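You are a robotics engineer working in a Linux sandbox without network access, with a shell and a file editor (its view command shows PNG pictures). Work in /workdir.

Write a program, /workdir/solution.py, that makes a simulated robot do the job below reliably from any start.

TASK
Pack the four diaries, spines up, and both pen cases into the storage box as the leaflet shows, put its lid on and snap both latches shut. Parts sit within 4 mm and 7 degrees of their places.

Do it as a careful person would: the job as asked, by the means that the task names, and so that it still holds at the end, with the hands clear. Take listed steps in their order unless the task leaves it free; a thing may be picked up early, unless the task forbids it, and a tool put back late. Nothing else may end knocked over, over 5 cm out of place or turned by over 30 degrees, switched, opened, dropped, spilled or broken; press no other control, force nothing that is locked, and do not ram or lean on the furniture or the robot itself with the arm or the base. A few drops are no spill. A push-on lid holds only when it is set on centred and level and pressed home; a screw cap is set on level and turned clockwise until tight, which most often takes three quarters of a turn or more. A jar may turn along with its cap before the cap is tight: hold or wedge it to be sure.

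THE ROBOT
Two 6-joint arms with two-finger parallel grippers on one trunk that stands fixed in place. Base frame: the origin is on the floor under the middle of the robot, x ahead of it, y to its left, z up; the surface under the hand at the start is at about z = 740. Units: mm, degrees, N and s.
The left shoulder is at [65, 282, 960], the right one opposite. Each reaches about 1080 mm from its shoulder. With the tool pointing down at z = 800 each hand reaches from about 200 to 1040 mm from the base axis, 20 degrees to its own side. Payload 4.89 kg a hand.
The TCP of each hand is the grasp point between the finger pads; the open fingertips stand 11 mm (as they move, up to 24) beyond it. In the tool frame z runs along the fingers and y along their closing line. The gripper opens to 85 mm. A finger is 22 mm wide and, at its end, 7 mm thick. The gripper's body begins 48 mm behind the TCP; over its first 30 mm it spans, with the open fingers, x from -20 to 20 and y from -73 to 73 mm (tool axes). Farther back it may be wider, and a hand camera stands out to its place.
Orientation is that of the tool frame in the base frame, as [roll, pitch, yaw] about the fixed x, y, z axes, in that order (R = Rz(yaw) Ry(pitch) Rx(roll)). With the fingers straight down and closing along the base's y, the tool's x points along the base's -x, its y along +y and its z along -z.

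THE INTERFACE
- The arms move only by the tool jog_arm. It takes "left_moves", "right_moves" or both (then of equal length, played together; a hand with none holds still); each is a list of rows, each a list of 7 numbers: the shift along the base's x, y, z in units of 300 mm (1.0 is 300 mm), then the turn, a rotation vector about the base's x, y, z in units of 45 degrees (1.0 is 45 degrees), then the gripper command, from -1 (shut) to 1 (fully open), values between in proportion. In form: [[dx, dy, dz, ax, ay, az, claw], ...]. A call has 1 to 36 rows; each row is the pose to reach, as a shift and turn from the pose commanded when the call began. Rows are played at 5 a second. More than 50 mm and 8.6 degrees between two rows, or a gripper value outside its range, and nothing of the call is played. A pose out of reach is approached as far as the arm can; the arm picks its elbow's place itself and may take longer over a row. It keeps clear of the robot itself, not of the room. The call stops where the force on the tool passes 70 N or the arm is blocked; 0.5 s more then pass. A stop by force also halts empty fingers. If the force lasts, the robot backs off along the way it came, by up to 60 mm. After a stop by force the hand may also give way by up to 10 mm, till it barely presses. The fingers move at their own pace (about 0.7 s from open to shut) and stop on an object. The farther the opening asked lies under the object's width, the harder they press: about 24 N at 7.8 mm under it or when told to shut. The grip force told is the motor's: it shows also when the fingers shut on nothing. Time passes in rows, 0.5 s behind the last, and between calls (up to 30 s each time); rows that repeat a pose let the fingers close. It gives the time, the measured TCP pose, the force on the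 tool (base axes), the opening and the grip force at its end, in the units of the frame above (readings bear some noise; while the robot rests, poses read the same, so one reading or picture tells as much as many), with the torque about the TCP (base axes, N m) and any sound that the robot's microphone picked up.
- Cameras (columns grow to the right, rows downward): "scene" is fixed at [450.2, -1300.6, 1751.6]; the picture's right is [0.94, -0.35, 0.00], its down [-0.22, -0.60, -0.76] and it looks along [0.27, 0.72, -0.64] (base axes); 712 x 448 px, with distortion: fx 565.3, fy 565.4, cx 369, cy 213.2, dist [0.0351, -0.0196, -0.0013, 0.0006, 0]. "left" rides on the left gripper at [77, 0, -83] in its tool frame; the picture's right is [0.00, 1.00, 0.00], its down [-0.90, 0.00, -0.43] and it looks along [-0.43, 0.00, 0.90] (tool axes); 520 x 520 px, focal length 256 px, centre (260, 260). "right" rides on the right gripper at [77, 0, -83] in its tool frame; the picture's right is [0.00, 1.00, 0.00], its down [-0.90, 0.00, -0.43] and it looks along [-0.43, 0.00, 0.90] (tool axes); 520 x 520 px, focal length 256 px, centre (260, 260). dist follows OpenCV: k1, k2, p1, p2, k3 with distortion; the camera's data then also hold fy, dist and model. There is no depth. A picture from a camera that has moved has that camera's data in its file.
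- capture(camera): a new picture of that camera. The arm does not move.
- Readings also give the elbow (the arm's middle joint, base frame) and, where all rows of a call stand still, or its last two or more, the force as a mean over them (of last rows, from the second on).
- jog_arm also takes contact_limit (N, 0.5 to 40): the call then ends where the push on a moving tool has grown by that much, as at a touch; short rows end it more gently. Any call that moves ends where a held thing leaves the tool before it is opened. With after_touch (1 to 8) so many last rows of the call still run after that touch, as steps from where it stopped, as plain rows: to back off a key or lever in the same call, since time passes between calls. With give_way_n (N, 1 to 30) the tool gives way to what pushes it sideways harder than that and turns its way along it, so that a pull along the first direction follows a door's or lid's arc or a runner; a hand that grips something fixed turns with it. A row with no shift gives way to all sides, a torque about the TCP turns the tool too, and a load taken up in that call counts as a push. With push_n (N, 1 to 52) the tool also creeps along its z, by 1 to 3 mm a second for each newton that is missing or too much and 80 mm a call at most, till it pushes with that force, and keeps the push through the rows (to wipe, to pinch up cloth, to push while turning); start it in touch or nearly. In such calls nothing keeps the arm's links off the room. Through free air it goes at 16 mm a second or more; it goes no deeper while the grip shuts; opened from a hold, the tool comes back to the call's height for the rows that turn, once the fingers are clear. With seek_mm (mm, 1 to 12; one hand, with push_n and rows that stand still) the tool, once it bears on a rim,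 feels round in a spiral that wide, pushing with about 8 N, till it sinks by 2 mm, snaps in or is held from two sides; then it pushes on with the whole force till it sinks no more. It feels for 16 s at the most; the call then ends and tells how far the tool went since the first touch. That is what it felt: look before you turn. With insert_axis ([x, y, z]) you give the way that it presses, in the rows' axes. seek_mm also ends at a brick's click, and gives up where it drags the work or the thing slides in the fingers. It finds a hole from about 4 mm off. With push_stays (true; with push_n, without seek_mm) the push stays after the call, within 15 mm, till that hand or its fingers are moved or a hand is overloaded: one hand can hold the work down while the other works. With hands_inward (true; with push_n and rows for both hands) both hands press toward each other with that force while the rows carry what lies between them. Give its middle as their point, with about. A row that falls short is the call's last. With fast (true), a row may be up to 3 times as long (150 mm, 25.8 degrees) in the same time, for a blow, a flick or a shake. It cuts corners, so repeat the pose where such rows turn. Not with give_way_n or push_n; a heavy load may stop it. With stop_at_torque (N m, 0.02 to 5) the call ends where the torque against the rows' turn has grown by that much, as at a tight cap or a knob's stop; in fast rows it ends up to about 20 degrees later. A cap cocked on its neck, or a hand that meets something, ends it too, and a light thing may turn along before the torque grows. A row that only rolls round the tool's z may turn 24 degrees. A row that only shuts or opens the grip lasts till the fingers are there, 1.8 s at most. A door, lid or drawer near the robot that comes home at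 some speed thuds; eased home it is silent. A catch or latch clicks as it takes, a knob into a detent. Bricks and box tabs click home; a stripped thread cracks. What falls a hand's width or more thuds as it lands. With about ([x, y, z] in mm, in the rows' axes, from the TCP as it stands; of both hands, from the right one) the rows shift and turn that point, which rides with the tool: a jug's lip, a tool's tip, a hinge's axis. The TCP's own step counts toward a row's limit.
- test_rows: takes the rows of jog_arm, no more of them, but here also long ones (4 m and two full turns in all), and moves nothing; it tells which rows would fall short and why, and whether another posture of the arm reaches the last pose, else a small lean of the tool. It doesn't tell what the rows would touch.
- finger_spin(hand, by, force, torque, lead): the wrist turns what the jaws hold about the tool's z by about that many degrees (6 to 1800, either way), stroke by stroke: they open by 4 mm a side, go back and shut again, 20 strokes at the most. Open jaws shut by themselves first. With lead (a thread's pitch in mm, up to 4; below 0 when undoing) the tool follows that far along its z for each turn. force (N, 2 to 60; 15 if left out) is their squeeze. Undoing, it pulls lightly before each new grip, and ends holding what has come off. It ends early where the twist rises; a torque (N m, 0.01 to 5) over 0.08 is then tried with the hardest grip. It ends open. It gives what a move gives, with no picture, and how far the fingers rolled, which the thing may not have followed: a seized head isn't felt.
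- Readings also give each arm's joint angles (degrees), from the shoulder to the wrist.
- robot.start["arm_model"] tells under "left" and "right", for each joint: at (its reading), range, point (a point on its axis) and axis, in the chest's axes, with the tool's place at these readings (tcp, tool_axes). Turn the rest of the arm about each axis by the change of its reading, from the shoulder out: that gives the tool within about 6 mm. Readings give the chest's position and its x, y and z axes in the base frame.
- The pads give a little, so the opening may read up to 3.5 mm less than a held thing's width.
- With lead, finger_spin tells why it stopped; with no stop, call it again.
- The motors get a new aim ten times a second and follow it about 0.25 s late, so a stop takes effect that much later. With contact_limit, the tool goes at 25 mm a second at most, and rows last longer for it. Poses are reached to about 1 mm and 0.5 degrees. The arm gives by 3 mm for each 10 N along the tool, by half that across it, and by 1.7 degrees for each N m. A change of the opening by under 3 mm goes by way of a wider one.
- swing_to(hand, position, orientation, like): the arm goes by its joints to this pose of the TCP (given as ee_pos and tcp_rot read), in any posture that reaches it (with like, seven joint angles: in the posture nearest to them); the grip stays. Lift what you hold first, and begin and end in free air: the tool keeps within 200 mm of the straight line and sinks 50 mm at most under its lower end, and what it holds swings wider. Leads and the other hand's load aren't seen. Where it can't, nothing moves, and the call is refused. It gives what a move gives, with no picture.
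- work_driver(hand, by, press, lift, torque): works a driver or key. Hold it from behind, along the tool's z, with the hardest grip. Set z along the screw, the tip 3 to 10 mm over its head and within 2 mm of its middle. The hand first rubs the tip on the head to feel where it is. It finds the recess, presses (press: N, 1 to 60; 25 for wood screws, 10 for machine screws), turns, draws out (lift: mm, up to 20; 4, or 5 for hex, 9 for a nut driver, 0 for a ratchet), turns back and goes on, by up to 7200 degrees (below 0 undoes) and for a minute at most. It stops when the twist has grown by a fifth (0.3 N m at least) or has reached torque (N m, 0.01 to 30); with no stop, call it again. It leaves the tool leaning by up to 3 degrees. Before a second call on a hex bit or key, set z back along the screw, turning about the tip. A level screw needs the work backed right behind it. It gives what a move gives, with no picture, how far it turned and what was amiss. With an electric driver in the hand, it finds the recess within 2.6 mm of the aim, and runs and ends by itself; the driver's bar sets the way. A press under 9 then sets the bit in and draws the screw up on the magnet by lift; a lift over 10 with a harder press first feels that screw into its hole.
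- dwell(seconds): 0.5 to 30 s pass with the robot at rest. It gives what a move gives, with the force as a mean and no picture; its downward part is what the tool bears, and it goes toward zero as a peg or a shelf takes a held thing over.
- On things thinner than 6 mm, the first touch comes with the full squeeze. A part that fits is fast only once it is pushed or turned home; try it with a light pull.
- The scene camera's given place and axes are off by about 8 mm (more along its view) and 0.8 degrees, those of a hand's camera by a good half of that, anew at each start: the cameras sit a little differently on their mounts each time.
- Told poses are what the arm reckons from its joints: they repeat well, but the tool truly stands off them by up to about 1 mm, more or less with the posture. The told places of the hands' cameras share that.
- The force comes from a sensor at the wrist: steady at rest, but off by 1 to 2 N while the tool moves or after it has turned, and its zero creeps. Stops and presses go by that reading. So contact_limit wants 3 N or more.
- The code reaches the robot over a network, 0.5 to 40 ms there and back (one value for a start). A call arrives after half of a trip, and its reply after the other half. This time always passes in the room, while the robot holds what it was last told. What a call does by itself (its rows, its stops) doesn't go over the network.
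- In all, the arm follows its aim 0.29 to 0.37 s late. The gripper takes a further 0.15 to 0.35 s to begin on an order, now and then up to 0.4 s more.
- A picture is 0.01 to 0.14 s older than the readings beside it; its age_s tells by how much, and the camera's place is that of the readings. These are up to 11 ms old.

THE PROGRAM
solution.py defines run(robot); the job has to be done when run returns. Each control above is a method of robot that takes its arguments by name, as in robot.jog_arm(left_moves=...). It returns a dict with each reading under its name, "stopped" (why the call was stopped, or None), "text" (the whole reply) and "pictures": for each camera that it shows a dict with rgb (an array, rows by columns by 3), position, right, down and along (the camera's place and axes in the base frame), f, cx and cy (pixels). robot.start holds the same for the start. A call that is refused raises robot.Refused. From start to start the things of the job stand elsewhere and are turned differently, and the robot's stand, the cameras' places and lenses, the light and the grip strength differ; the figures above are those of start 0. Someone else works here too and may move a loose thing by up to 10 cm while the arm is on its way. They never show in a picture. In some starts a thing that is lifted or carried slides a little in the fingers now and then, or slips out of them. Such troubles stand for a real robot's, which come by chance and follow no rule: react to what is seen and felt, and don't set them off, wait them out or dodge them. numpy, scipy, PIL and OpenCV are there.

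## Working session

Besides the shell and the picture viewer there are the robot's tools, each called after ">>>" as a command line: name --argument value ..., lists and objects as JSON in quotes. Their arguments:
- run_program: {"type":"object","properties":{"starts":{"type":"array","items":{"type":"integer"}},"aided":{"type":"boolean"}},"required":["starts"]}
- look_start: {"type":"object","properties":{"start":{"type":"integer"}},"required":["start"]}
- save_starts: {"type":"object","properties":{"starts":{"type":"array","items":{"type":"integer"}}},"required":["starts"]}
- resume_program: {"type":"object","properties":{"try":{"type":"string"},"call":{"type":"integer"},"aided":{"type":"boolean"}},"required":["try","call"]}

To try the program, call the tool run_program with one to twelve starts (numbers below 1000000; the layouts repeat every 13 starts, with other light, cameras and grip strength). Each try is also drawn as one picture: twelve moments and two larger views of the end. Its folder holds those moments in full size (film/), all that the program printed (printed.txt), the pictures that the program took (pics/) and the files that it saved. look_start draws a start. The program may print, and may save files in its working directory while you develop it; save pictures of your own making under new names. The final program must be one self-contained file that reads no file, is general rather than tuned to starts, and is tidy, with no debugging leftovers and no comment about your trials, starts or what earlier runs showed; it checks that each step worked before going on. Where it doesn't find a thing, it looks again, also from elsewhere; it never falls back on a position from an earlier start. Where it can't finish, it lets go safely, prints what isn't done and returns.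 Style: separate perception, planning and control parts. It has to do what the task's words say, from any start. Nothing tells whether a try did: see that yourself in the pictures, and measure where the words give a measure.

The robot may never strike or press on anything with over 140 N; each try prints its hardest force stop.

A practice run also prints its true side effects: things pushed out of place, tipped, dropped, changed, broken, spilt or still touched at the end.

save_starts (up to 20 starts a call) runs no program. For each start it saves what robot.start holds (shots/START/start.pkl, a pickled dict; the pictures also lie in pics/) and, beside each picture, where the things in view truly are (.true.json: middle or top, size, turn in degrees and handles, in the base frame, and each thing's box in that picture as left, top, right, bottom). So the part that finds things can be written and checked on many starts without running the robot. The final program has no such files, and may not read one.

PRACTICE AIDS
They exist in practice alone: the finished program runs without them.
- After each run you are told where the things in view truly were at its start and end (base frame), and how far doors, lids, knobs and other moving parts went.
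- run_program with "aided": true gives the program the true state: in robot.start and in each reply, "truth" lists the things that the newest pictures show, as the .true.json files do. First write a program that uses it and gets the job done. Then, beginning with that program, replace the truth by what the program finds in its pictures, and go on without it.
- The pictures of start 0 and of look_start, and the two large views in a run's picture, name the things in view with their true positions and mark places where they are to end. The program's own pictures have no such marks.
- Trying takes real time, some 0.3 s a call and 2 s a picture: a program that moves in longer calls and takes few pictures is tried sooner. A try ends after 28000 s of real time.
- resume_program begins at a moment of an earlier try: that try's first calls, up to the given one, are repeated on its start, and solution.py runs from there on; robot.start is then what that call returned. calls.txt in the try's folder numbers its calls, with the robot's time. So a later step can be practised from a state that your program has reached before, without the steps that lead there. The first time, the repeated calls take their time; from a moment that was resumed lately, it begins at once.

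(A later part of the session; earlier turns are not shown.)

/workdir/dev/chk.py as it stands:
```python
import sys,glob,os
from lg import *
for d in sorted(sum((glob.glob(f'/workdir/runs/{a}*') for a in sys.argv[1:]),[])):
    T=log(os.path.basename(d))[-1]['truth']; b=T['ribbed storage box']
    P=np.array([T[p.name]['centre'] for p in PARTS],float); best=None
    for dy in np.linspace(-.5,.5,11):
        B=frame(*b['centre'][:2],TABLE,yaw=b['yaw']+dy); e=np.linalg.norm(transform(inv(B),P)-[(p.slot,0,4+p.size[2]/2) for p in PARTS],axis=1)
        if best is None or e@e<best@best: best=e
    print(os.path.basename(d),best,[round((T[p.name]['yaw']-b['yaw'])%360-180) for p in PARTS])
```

```bash
cd /workdir/runs/041_start2011; sed -n 104,116p dbg.txt; sed -n 205,216p calls.txt | cut -c1-260
```

```text
[204 516s]   home white  [ 0.2 -0.4  0.2]
[204 516s]   home yellow [ 1.  -1.1 -0. ]
[204 516s]   home green  [ 0.1  0.  -0.1]
[204 516s] PLAN lid right cost 0.0 lean 0 tip [ 0.  0. 18.] cam [ -0.  77. 125.] 0,22 -> lid True 0 (0.2s)
[207 523s]     thing lid sup 1.00 n 119 d 0.1 1.00 true-est [0.8 0.  0.3] yaw 0.3 tilt 0/0.0
[212 539s] STOP right stopped in row 9 (right hand): the held thing left the tool; the commanded pose is now the measured one None [832.6, -628.5, 823.4] [0.3, 0.4, 0.1] 0.0
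[213 544s]   TROUBLE  the lid is not in the fingers None
[217 552s]     thing lid sup 1.00 n 126 d 0.2 1.00 true-est [ 0.7 -0.6  0.3] yaw 0.2 tilt 0/0.0
[217 552s] PLAN lid right cost 0.0 lean 0 tip [ 0.  0. 18.] cam [ -0.  77. 125.] 0,22 -> lid True 0 (0.2s)
[220 558s]     thing lid sup 1.00 n 120 d 0.1 1.00 true-est [ 1.1 -0.2  0.3] yaw 0.2 tilt 0/0.0
[226 583s] !!SLID handled box lid [ 0.5  0.3 22.8] -> [ 0.4  0.1 26.8] tilt 0 0 since 225
[231 590s]     hand lid sup 0.63 n 83 d 0.2 [-0.6  0.4 -4.4  0.   0.3 -0.2] true-est [ 0.6 -0.4 -0.4] yaw 0.2 tilt 0/0.3
[231 590s]     box  sup 1.00 n 94 d 0.3  true-est [-0.8 -0.9 -0.5] yaw -0.4 tilt 0/0.0
205 521.6 s jog_arm
206 523.1 s jog_arm
207 523.1 s capture
208 525.1 s jog_arm
209 529.8 s jog_arm
210 534.4 s jog_arm
211 536.5 s jog_arm
212 539.2 s jog_arm
213 544.2 s jog_arm
214 548.3 s jog_arm
215 549.8 s jog_arm
216 551.7 s jog_arm
```

```bash
cd /workdir/dev; cat lg.py; python chk.py 041
```

```text
import sys, pickle, glob, numpy as np, cv2, importlib.util, subprocess
from lib import montage
np.set_printoptions(precision=1, suppress=True, linewidth=200)
src=''.join(open('/workdir/dev/src/'+f).read() for f in open('/workdir/dev/order.txt').read().split())
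def trace_note(k,t,r,e): return r
exec(compile(src,'src','exec'),globals())
BY={t.name.split()[0]:t for t in (*PARTS,LID)}
def log(run): return pickle.load(open(f'/workdir/runs/{run}/log.pkl','rb'))
def view(e): return View(e['picture'],e['mount'],e['tool'],e['width'])
def at(L,n): return next(e for e in L if e['n']==n)
def scene_of(e):
    s=e['scene']; f=lambda d:{BY[k.split()[0]]:v for k,v in d.items()}
    return Scene(s['box'],f(s['places']),f(s['stands']),s['shut'])
def six(T): return np.r_[T[:3,3],Rotation.from_matrix(T[:3,:3]).as_euler('xyz',degrees=True)]
def big(e,S=2): return cv2.resize(np.asarray(e['picture']['rgb']).astype(np.uint8),None,fx=S,fy=S,interpolation=cv2.INTER_CUBIC)
def dots(im,px,col,S=2,r=1):
    for p in np.reshape(px,(-1,2)):
        if np.abs(p).max()<3000: cv2.circle(im,tuple(np.round(((p+0.5)*S-0.5)*8).astype(int).tolist()),int(r*8),col,-1,cv2.LINE_AA,3)
041_start2011 [1.4 1.  1.8 0.8 1.6 0.5] [0, 0, 0, 0, 0, 0]
```

```bash
cd /workdir/dev; ./build.sh; python lint.py; grep -c '.\{101,\}' ../solution.py; grep -n "truth\|trace_note\|open(" ../solution.py | head; wc -l ../solution.py; cp ../solution.py final_042.py; sed -n 125,152p src/d_plan.py; sed -n 335,365p src/f_job.py
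```

```text
0
1838 ../solution.py
def free_spots(scene, thing):
    """The places, not taken by another thing, where this one could stand, either way round."""
    owners = [LID] if thing is LID else [part for part in PARTS if part.grip >= thing.grip]
    spots = [Spot(owner, in_box, turn) for in_box in (True, False) for owner in owners
             for turn in (0, 180) if in_box or owner in scene.stands]
    others = scene.without(thing).places.values()
    return [spot for spot in spots if all(apart(scene.at(spot), pose)[0] > 20 for pose in others)]


def open_above(scene, thing, spot):
    """The spot, moved along the rack's slot if the box overhangs it; None if that does not help."""
    for moved in (replace(spot, along=along) for along in (0, 12, -12)):
        on_its_way = transform(scene.at(moved) @ frame(z=50), block_points(thing))
        if spot.in_box or clearance(Scene(scene.box), on_its_way).min() > 6:
            return moved
    return None


def spare_spots(scene, thing):
    """The free spots where the thing could wait: neither its home nor where it stands."""
    place = scene.places.get(thing)
    spots = [open_above(scene, thing, spot) for spot in free_spots(scene, thing)
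             if (spot.owner, spot.in_box) != (thing, True)
             and (place is None or apart(scene.at(spot), place)[0] > 20)]
    return [spot for spot in spots if spot and scene.balked[spot] < 3]


def nearest_first(scene, spots, pose):
            return way_down(hand.side, thing, work.scene.at(spot) @ frame(x=aside), dock, self.grip)

        hand.travel(work.scene, way()[0], load_points(thing, self.grip))
        for _ in range(6):
            self.inspect(spot.in_box)
            dock = self.docking(spot)
            if dock is None:
                break
            top, *between, mouth = way()
            if not close(hand.pose, (top, mouth)[stage], 22, 12):
                self.rise()
                work.alone(hand.side).travel(work.scene, top, load_points(thing, self.grip))
                stage = 0
            elif stage == 0:
                if hand.follow([top, *between, mouth], 5, 1.5, contact_limit=6):
                    break
                stage = 1
            else:
                if not hand.follow([mouth], 2, 1, contact_limit=6) and self.seat(spot, dock):
                    return True
                break
        work.scene.balked[spot] += 1
        self.rise()
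        return False

    def rise(self):
        self.check_hold()
        if self.pose[2, 3] < CARRY_HEIGHT:
            self.hand.move(ascent(self.hand.side, self.thing, self.pose, self.grip, 40), 10, 3)

    def seat(self, spot, dock):
```

>>> run_program --starts '[3003,3004,3005,3006,3007,3008,3009,3010,3011,3012,3013,3014]'

```text
start 3003: the program ran to its end; ended at 771 s after 304 calls; force stops 0; side effects: none; picture: runs/042_start3003/film.png
truly, at the start (base frame, mm): ribbed storage box middle [856.0, -67.0, 822.0], turned -8.0 degrees; blue diary middle [781.0, 215.0, 812.0], turned -168.0 degrees; pink diary middle [927.0, 245.0, 812.0], turned -168.0 degrees; purple diary middle [729.0, 205.0, 812.0], turned -168.0 degrees; white diary middle [875.0, 235.0, 812.0], turned -168.0 degrees; green pen case middle [828.0, 225.0, 810.0], turned -168.0 degrees; yellow pen case middle [682.0, 195.0, 810.0], turned -168.0 degrees; handled box lid middle [903.0, -564.0, 760.0], turned -108.0 degrees; left ribbed box latch middle [672.0, -41.0, 876.0], turned to 120.0 degrees (shut 0.0, open 120.0)
truly, at the end (base frame, mm): ribbed storage box middle [863.0, -71.0, 822.0], turned -29.0 degrees; blue diary middle [765.0, -18.0, 806.0], turned 151.0 degrees; pink diary middle [808.0, -41.0, 806.0], turned 151.0 degrees; purple diary middle [850.0, -64.0, 806.0], turned 151.0 degrees; white diary middle [893.0, -87.0, 806.0], turned 151.0 degrees; green pen case middle [930.0, -108.0, 804.0], turned 151.0 degrees; yellow pen case middle [963.0, -128.0, 804.0], turned 151.0 degrees; handled box lid middle [863.0, -71.0, 912.0], turned -29.0 degrees
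truly, parts that move: left ribbed box latch turns from 0 (shut) to 120 (open) degrees: 120 at the start, -0 to 120 on the way, -0 at the end; right ribbed box latch turns from 0 (shut) to 120 (open) degrees: 120 at the start, -0 to 120 on the way, -0 at the end
The box is packed and latched.

start 3004: the program ran to its end; ended at 1566 s after 752 calls; force stops 0; side effects: none; picture: runs/042_start3004/film.png
truly, at the start (base frame, mm): ribbed storage box middle [835.0, -160.0, 822.0], turned 85.0 degrees; blue diary middle [827.0, 165.0, 812.0], turned -179.0 degrees; pink diary middle [976.0, 169.0, 812.0], turned -179.0 degrees; purple diary middle [774.0, 164.0, 812.0], turned -179.0 degrees; white diary middle [923.0, 168.0, 812.0], turned -179.0 degrees; green pen case middle [875.0, 166.0, 810.0], turned -179.0 degrees; yellow pen case middle [726.0, 162.0, 810.0], turned -179.0 degrees; handled box lid middle [832.0, -590.0, 760.0], turned -68.0 degrees; left ribbed box latch middle [817.0, -344.0, 876.0], turned to 120.0 degrees (shut 0.0, open 120.0); book rack middle [854.0, 166.0, 762.0], turned 1.0 degrees; right ribbed box latch middle [852.0, 25.0, 876.0], turned to 120.0 degrees (shut 0.0, open 120.0)
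truly, at the end (base frame, mm): ribbed storage box middle [834.0, -160.0, 822.0], turned 85.0 degrees; blue diary middle [823.0, -270.0, 806.0], turned -95.0 degrees; pink diary middle [828.0, -222.0, 806.0], turned -95.0 degrees; purple diary middle [832.0, -174.0, 806.0], turned -96.0 degrees; white diary middle [837.0, -125.0, 806.0], turned -95.0 degrees; green pen case middle [842.0, -84.0, 804.0], turned -95.0 degrees; yellow pen case middle [845.0, -45.0, 804.0], turned -95.0 degrees; handled box lid middle [834.0, -160.0, 912.0], turned 84.0 degrees
truly, parts that move: left ribbed box latch turns from 0 (shut) to 120 (open) degrees: 120 at the start, 120 to 120 on the way, 120 at the end; right ribbed box latch turns from 0 (shut) to 120 (open) degrees: 120 at the start, 120 to 120 on the way, 120 at the end
While putting the lid on: the lid does not stay in its place.
While putting the lid on: the lid does not stay in its place.
While putting the lid on: the lid does not stay in its place.
While putting the lid on: the lid does not stay in its place.
While putting the lid on: the lid does not stay in its place.
Not done: putting the lid on, shutting the first latch, shutting the second latch.

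start 3005: the program ran to its end; ended at 607 s after 252 calls; force stops 0; side effects: none; picture: runs/042_start3005/film.png
truly, at the start (base frame, mm): ribbed storage box middle [773.0, -190.0, 822.0], turned -90.0 degrees; blue diary middle [773.0, 102.0, 812.0], turned 173.0 degrees; pink diary middle [921.0, 84.0, 812.0], turned 173.0 degrees; purple diary middle [721.0, 108.0, 812.0], turned 173.0 degrees; white diary middle [869.0, 91.0, 812.0], turned 173.0 degrees; green pen case middle [821.0, 96.0, 810.0], turned 173.0 degrees; yellow pen case middle [673.0, 114.0, 810.0], turned 173.0 degrees; handled box lid middle [909.0, -576.0, 760.0], turned -155.0 degrees; right ribbed box latch middle [775.0, -375.0, 876.0], turned to 120.0 degrees (shut 0.0, open 120.0); left ribbed box latch middle [772.0, -5.0, 876.0], turned to 120.0 degrees (shut 0.0, open 120.0); book rack middle [800.0, 99.0, 762.0], turned -7.0 degrees
truly, at the end (base frame, mm): ribbed storage box middle [773.0, -191.0, 822.0], turned -89.0 degrees; blue diary middle [772.0, -79.0, 806.0], turned 91.0 degrees; pink diary middle [772.0, -128.0, 806.0], turned 91.0 degrees; purple diary middle [773.0, -177.0, 806.0], turned 91.0 degrees; white diary middle [772.0, -226.0, 806.0], turned 91.0 degrees; green pen case middle [774.0, -268.0, 804.0], turned 91.0 degrees; yellow pen case middle [773.0, -307.0, 804.0], turned 91.0 degrees; handled box lid middle [773.0, -190.0, 912.0], turned -89.0 degrees; right ribbed box latch middle [775.0, -359.0, 902.0], turned to -0.0 degrees (shut 0.0, open 120.0)
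truly, parts that move: right ribbed box latch turns from 0 (shut) to 120 (open) degrees: 120 at the start, -0 to 120 on the way, -0 at the end; left ribbed box latch turns from 0 (shut) to 120 (open) degrees: 120 at the start, -0 to 120 on the way, -0 at the end
While putting the lid on: the lid is not in the fingers.
The box is packed and latched.

start 3006: the program ran to its end; ended at 671 s after 269 calls; force stops 0; side effects: none; picture: runs/042_start3006/film.png
truly, at the start (base frame, mm): ribbed storage box middle [811.0, -331.0, 822.0], turned 88.0 degrees; blue diary middle [783.0, 1.0, 812.0], turned -174.0 degrees; pink diary middle [931.0, 16.0, 812.0], turned -174.0 degrees; purple diary middle [730.0, -4.0, 812.0], turned -174.0 degrees; white diary middle [878.0, 11.0, 812.0], turned -174.0 degrees; green pen case middle [831.0, 6.0, 810.0], turned -174.0 degrees; yellow pen case middle [682.0, -9.0, 810.0], turned -174.0 degrees; handled box lid middle [797.0, -698.0, 760.0], turned 93.0 degrees; right ribbed box latch middle [817.0, -146.0, 876.0], turned to 120.0 degrees (shut 0.0, open 120.0); left ribbed box latch middle [805.0, -516.0, 876.0], turned to 120.0 degrees (shut 0.0, open 120.0); book rack middle [809.0, 4.0, 762.0], turned 6.0 degrees
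truly, at the end (base frame, mm): ribbed storage box middle [812.0, -330.0, 822.0], turned 88.0 degrees; blue diary middle [808.0, -441.0, 806.0], turned -92.0 degrees; pink diary middle [811.0, -393.0, 806.0], turned -92.0 degrees; purple diary middle [810.0, -344.0, 806.0], turned -92.0 degrees; white diary middle [812.0, -296.0, 806.0], turned -92.0 degrees; green pen case middle [814.0, -254.0, 804.0], turned -92.0 degrees; yellow pen case middle [816.0, -214.0, 804.0], turned -92.0 degrees; handled box lid middle [812.0, -330.0, 912.0], turned -92.0 degrees
truly, parts that move: right ribbed box latch turns from 0 (shut) to 120 (open) degrees: 120 at the start, -0 to 120 on the way, -0 at the end; left ribbed box latch turns from 0 (shut) to 120 (open) degrees: 120 at the start, -0 to 120 on the way, -0 at the end
While putting the lid on: the lid is not in the fingers.
The box is packed and latched.

start 3007: the program ran to its end; ended at 737 s after 293 calls; force stops 0; side effects: none; picture: runs/042_start3007/film.png
truly, at the start (base frame, mm): ribbed storage box middle [791.0, -246.0, 822.0], turned -95.0 degrees; blue diary middle [802.0, 78.0, 812.0], turned -174.0 degrees; pink diary middle [950.0, 93.0, 812.0], turned -174.0 degrees; purple diary middle [749.0, 73.0, 812.0], turned -174.0 degrees; white diary middle [897.0, 88.0, 812.0], turned -174.0 degrees; green pen case middle [850.0, 83.0, 810.0], turned -174.0 degrees; yellow pen case middle [701.0, 68.0, 810.0], turned -174.0 degrees; handled box lid middle [845.0, -709.0, 760.0], turned -46.0 degrees; right ribbed box latch middle [773.0, -430.0, 876.0], turned to 120.0 degrees (shut 0.0, open 120.0); left ribbed box latch middle [809.0, -62.0, 876.0], turned to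 120.0 degrees (shut 0.0, open 120.0); book rack middle [828.0, 81.0, 762.0], turned 6.0 degrees
truly, at the end (base frame, mm): ribbed storage box middle [791.0, -248.0, 822.0], turned -96.0 degrees; blue diary middle [801.0, -138.0, 806.0], turned 84.0 degrees; pink diary middle [798.0, -186.0, 806.0], turned 84.0 degrees; purple diary middle [793.0, -234.0, 806.0], turned 84.0 degrees; white diary middle [787.0, -282.0, 806.0], turned 84.0 degrees; green pen case middle [784.0, -325.0, 804.0], turned 84.0 degrees; yellow pen case middle [779.0, -363.0, 804.0], turned 84.0 degrees; handled box lid middle [791.0, -248.0, 912.0], turned -96.0 degrees; right ribbed box latch middle [774.0, -416.0, 902.0], turned to -0.0 degrees (shut 0.0, open 120.0)
truly, parts that move: right ribbed box latch turns from 0 (shut) to 120 (open) degrees: 120 at the start, -0 to 120 on the way, -0 at the end; left ribbed box latch turns from 0 (shut) to 120 (open) degrees: 120 at the start, -0 to 120 on the way, -0 at the end
While putting the lid on: the lid is not in the fingers.
The box is packed and latched.

start 3008: the program ran to its end; ended at 640 s after 254 calls; force stops 0; side effects: none; picture: runs/042_start3008/film.png
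truly, at the start (base frame, mm): ribbed storage box middle [803.0, -203.0, 822.0], turned -103.0 degrees; blue diary middle [761.0, 142.0, 812.0], turned 177.0 degrees; pink diary middle [909.0, 134.0, 812.0], turned 177.0 degrees; purple diary middle [708.0, 145.0, 812.0], turned 177.0 degrees; white diary middle [856.0, 137.0, 812.0], turned 177.0 degrees; green pen case middle [808.0, 139.0, 810.0], turned 177.0 degrees; yellow pen case middle [660.0, 147.0, 810.0], turned 177.0 degrees; handled box lid middle [901.0, -664.0, 760.0], turned 158.0 degrees; right ribbed box latch middle [762.0, -384.0, 876.0], turned to 120.0 degrees (shut 0.0, open 120.0); left ribbed box latch middle [843.0, -22.0, 876.0], turned to 120.0 degrees (shut 0.0, open 120.0); book rack middle [787.0, 140.0, 762.0], turned -3.0 degrees
truly, at the end (base frame, mm): ribbed storage box middle [802.0, -204.0, 822.0], turned -102.0 degrees; blue diary middle [826.0, -95.0, 806.0], turned 78.0 degrees; pink diary middle [816.0, -143.0, 806.0], turned 78.0 degrees; purple diary middle [805.0, -190.0, 806.0], turned 78.0 degrees; white diary middle [794.0, -238.0, 806.0], turned 78.0 degrees; green pen case middle [786.0, -278.0, 804.0], turned 78.0 degrees; yellow pen case middle [776.0, -316.0, 804.0], turned 78.0 degrees; handled box lid middle [802.0, -204.0, 912.0], turned 78.0 degrees; right ribbed box latch middle [766.0, -369.0, 902.0], turned to -0.0 degrees (shut 0.0, open 120.0)
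truly, parts that move: right ribbed box latch turns from 0 (shut) to 120 (open) degrees: 120 at the start, -0 to 120 on the way, -0 at the end; left ribbed box latch turns from 0 (shut) to 120 (open) degrees: 120 at the start, -0 to 120 on the way, -0 at the end
The box is packed and latched.

start 3009: the program ran to its end; ended at 743 s after 288 calls; force stops 0; side effects: none; picture: runs/042_start3009/film.png
truly, at the start (base frame, mm): ribbed storage box middle [826.0, -146.0, 822.0], turned 100.0 degrees; blue diary middle [822.0, 200.0, 812.0], turned 171.0 degrees; pink diary middle [970.0, 177.0, 812.0], turned 171.0 degrees; purple diary middle [770.0, 208.0, 812.0], turned 171.0 degrees; white diary middle [917.0, 185.0, 812.0], turned 171.0 degrees; green pen case middle [870.0, 192.0, 810.0], turned 171.0 degrees; yellow pen case middle [723.0, 215.0, 810.0], turned 171.0 degrees; handled box lid middle [829.0, -572.0, 760.0], turned -176.0 degrees; left ribbed box latch middle [858.0, -329.0, 876.0], turned to 120.0 degrees (shut 0.0, open 120.0); right ribbed box latch middle [795.0, 37.0, 876.0], turned to 120.0 degrees (shut 0.0, open 120.0)
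truly, at the end (base frame, mm): ribbed storage box middle [827.0, -147.0, 822.0], turned 100.0 degrees; blue diary middle [844.0, -256.0, 806.0], turned -80.0 degrees; pink diary middle [837.0, -208.0, 806.0], turned -80.0 degrees; purple diary middle [829.0, -160.0, 806.0], turned -80.0 degrees; white diary middle [820.0, -114.0, 806.0], turned -80.0 degrees; green pen case middle [814.0, -72.0, 804.0], turned -80.0 degrees; yellow pen case middle [807.0, -33.0, 804.0], turned -80.0 degrees; handled box lid middle [827.0, -147.0, 912.0], turned 100.0 degrees
truly, parts that move: left ribbed box latch turns from 0 (shut) to 120 (open) degrees: 120 at the start, -0 to 120 on the way, -0 at the end; right ribbed box latch turns from 0 (shut) to 120 (open) degrees: 120 at the start, -0 to 120 on the way, -0 at the end
The box is packed and latched.

start 3010: the program ran to its end; ended at 678 s after 268 calls; force stops 0; side effects: none; picture: runs/042_start3010/film.png
truly, at the start (base frame, mm): ribbed storage box middle [887.0, -154.0, 822.0], turned 102.0 degrees; blue diary middle [782.0, 178.0, 812.0], turned -162.0 degrees; pink diary middle [924.0, 223.0, 812.0], turned -162.0 degrees; purple diary middle [731.0, 162.0, 812.0], turned -162.0 degrees; white diary middle [873.0, 207.0, 812.0], turned -162.0 degrees; green pen case middle [827.0, 193.0, 810.0], turned -162.0 degrees; yellow pen case middle [685.0, 147.0, 810.0], turned -162.0 degrees; handled box lid middle [917.0, -558.0, 760.0], turned 177.0 degrees; right ribbed box latch middle [848.0, 27.0, 876.0], turned to 120.0 degrees (shut 0.0, open 120.0); left ribbed box latch middle [925.0, -336.0, 876.0], turned to 120.0 degrees (shut 0.0, open 120.0)
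truly, at the end (base frame, mm): ribbed storage box middle [887.0, -154.0, 822.0], turned 102.0 degrees; blue diary middle [910.0, -263.0, 806.0], turned -78.0 degrees; pink diary middle [900.0, -214.0, 806.0], turned -78.0 degrees; purple diary middle [889.0, -168.0, 806.0], turned -78.0 degrees; white diary middle [880.0, -120.0, 806.0], turned -78.0 degrees; green pen case middle [871.0, -79.0, 804.0], turned -78.0 degrees; yellow pen case middle [863.0, -40.0, 804.0], turned -78.0 degrees; handled box lid middle [887.0, -154.0, 912.0], turned -78.0 degrees
truly, parts that move: right ribbed box latch turns from 0 (shut) to 120 (open) degrees: 120 at the start, -0 to 120 on the way, -0 at the end; left ribbed box latch turns from 0 (shut) to 120 (open) degrees: 120 at the start, -0 to 120 on the way, -0 at the end
The box is packed and latched.

start 3011: the program ran to its end; ended at 910 s after 341 calls; force stops 0; side effects: none; picture: runs/042_start3011/film.png
truly, at the start (base frame, mm): ribbed storage box middle [834.0, -187.0, 822.0], turned 168.0 degrees; blue diary middle [782.0, 246.0, 812.0], turned 157.0 degrees; pink diary middle [920.0, 189.0, 812.0], turned 157.0 degrees; purple diary middle [733.0, 267.0, 812.0], turned 157.0 degrees; white diary middle [871.0, 209.0, 812.0], turned 157.0 degrees; green pen case middle [827.0, 228.0, 810.0], turned 157.0 degrees; yellow pen case middle [689.0, 285.0, 810.0], turned 157.0 degrees; handled box lid middle [936.0, -560.0, 760.0], turned -3.0 degrees; right ribbed box latch middle [653.0, -148.0, 876.0], turned to 120.0 degrees (shut 0.0, open 120.0); book rack middle [807.0, 236.0, 762.0], turned -23.0 degrees
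truly, at the end (base frame, mm): ribbed storage box middle [838.0, -188.0, 822.0], turned 154.0 degrees; blue diary middle [938.0, -236.0, 806.0], turned -26.0 degrees; pink diary middle [894.0, -214.0, 806.0], turned -25.0 degrees; purple diary middle [849.0, -194.0, 806.0], turned -25.0 degrees; white diary middle [808.0, -173.0, 806.0], turned -26.0 degrees; green pen case middle [768.0, -154.0, 804.0], turned -25.0 degrees; yellow pen case middle [733.0, -138.0, 804.0], turned -26.0 degrees; handled box lid middle [838.0, -187.0, 912.0], turned 154.0 degrees; right ribbed box latch middle [686.0, -115.0, 902.0], turned to -0.0 degrees (shut 0.0, open 120.0)
truly, parts that move: right ribbed box latch turns from 0 (shut) to 120 (open) degrees: 120 at the start, -0 to 120 on the way, -0 at the end; left ribbed box latch turns from 0 (shut) to 120 (open) degrees: 120 at the start, -0 to 120 on the way, -0 at the end
While packing the blue diary: the blue diary is not in the fingers.
While putting the lid on: the lid is not in the fingers.
The box is packed and latched.

start 3012: the program ran to its end; ended at 686 s after 283 calls; force stops 0; side effects: none; picture: runs/042_start3012/film.png
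truly, at the start (base frame, mm): ribbed storage box middle [838.0, -192.0, 822.0], turned -68.0 degrees; blue diary middle [785.0, 89.0, 812.0], turned -164.0 degrees; pink diary middle [928.0, 129.0, 812.0], turned -164.0 degrees; purple diary middle [734.0, 75.0, 812.0], turned -164.0 degrees; white diary middle [877.0, 115.0, 812.0], turned -164.0 degrees; green pen case middle [831.0, 102.0, 810.0], turned -164.0 degrees; yellow pen case middle [688.0, 62.0, 810.0], turned -164.0 degrees; handled box lid middle [833.0, -629.0, 760.0], turned -120.0 degrees; left ribbed box latch middle [768.0, -21.0, 877.0], turned to 118.5 degrees (shut 0.0, open 120.0); right ribbed box latch middle [909.0, -363.0, 876.0], turned to 120.0 degrees (shut 0.0, open 120.0)
truly, at the end (base frame, mm): ribbed storage box middle [840.0, -195.0, 822.0], turned -68.0 degrees; blue diary middle [798.0, -92.0, 806.0], turned 112.0 degrees; pink diary middle [816.0, -138.0, 806.0], turned 112.0 degrees; purple diary middle [834.0, -182.0, 806.0], turned 112.0 degrees; white diary middle [852.0, -227.0, 806.0], turned 112.0 degrees; green pen case middle [868.0, -265.0, 804.0], turned 112.0 degrees; yellow pen case middle [883.0, -302.0, 804.0], turned 112.0 degrees; handled box lid middle [840.0, -195.0, 912.0], turned -67.0 degrees
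truly, parts that move: left ribbed box latch turns from 0 (shut) to 120 (open) degrees: 118.5 at the start, -0 to 118.5 on the way, -0 at the end; right ribbed box latch turns from 0 (shut) to 120 (open) degrees: 120 at the start, -0 to 120 on the way, -0 at the end
The box is packed and latched.

start 3013: the program ran to its end; ended at 583 s after 235 calls; force stops 0; side effects: none; picture: runs/042_start3013/film.png
truly, at the start (base frame, mm): ribbed storage box middle [796.0, -246.0, 822.0], turned 93.0 degrees; blue diary middle [788.0, 94.0, 812.0], turned 161.0 degrees; pink diary middle [929.0, 44.0, 812.0], turned 161.0 degrees; purple diary middle [738.0, 111.0, 812.0], turned 161.0 degrees; white diary middle [879.0, 62.0, 812.0], turned 161.0 degrees; green pen case middle [834.0, 78.0, 810.0], turned 161.0 degrees; yellow pen case middle [693.0, 127.0, 810.0], turned 161.0 degrees; handled box lid middle [866.0, -625.0, 760.0], turned 6.0 degrees; book rack middle [813.0, 85.0, 762.0], turned -19.0 degrees; right ribbed box latch middle [785.0, -61.0, 876.0], turned to 120.0 degrees (shut 0.0, open 120.0); left ribbed box latch middle [807.0, -431.0, 876.0], turned to 120.0 degrees (shut 0.0, open 120.0)
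truly, at the end (base frame, mm): ribbed storage box middle [797.0, -247.0, 822.0], turned 93.0 degrees; blue diary middle [803.0, -357.0, 806.0], turned -87.0 degrees; pink diary middle [800.0, -310.0, 806.0], turned -87.0 degrees; purple diary middle [797.0, -261.0, 806.0], turned -87.0 degrees; white diary middle [795.0, -212.0, 806.0], turned -87.0 degrees; green pen case middle [792.0, -170.0, 804.0], turned -87.0 degrees; yellow pen case middle [790.0, -131.0, 804.0], turned -87.0 degrees; handled box lid middle [797.0, -247.0, 912.0], turned -87.0 degrees; left ribbed box latch middle [806.0, -415.0, 902.0], turned to -0.0 degrees (shut 0.0, open 120.0)
truly, parts that move: right ribbed box latch turns from 0 (shut) to 120 (open) degrees: 120 at the start, -0 to 120 on the way, -0 at the end; left ribbed box latch turns from 0 (shut) to 120 (open) degrees: 120 at the start, -0 to 120 on the way, -0 at the end
The box is packed and latched.

start 3014: the program ran to its end; ended at 941 s after 403 calls; force stops 0; side effects: none; picture: runs/042_start3014/film.png
truly, at the start (base frame, mm): ribbed storage box middle [836.0, -167.0, 822.0], turned -81.0 degrees; blue diary middle [770.0, 191.0, 812.0], turned 166.0 degrees; pink diary middle [914.0, 154.0, 812.0], turned 166.0 degrees; purple diary middle [719.0, 204.0, 812.0], turned 166.0 degrees; white diary middle [863.0, 167.0, 812.0], turned 166.0 degrees; green pen case middle [817.0, 179.0, 810.0], turned 166.0 degrees; yellow pen case middle [672.0, 216.0, 810.0], turned 166.0 degrees; handled box lid middle [951.0, -592.0, 760.0], turned -178.0 degrees; left ribbed box latch middle [807.0, 16.0, 876.0], turned to 120.0 degrees (shut 0.0, open 120.0); book rack middle [796.0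, 184.0, 762.0], turned -14.0 degrees
truly, at the end (base frame, mm): ribbed storage box middle [836.0, -167.0, 822.0], turned -81.0 degrees; blue diary middle [819.0, -57.0, 806.0], turned 99.0 degrees; pink diary middle [827.0, -106.0, 806.0], turned 99.0 degrees; purple diary middle [834.0, -153.0, 806.0], turned 99.0 degrees; white diary middle [842.0, -199.0, 806.0], turned 99.0 degrees; green pen case middle [942.0, 54.0, 773.0], turned -78.0 degrees; yellow pen case middle [854.0, -281.0, 804.0], turned 99.0 degrees; handled box lid middle [951.0, -592.0, 760.0], turned -178.0 degrees
truly, parts that move: left ribbed box latch turns from 0 (shut) to 120 (open) degrees: 120 at the start, 120 to 120 on the way, 120 at the end; right ribbed box latch turns from 0 (shut) to 120 (open) degrees: 120 at the start, 120 to 120 on the way, 120 at the end
While packing the green pen case: the green pen case is not in the fingers.
While packing the green pen case: the right hand did not arrive: stopped in row 10 (right hand): the held thing left the tool; the commanded pose is now the measured one.
While packing the green pen case: not seen standing anywhere: green pen case.
While packing the green pen case: not seen standing anywhere: green pen case.
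While packing the green pen case: the green pen case is not where it was seen before.
Not done: packing the green pen case, checking the packed box, putting the lid on, shutting the first latch, shutting the second latch.
```

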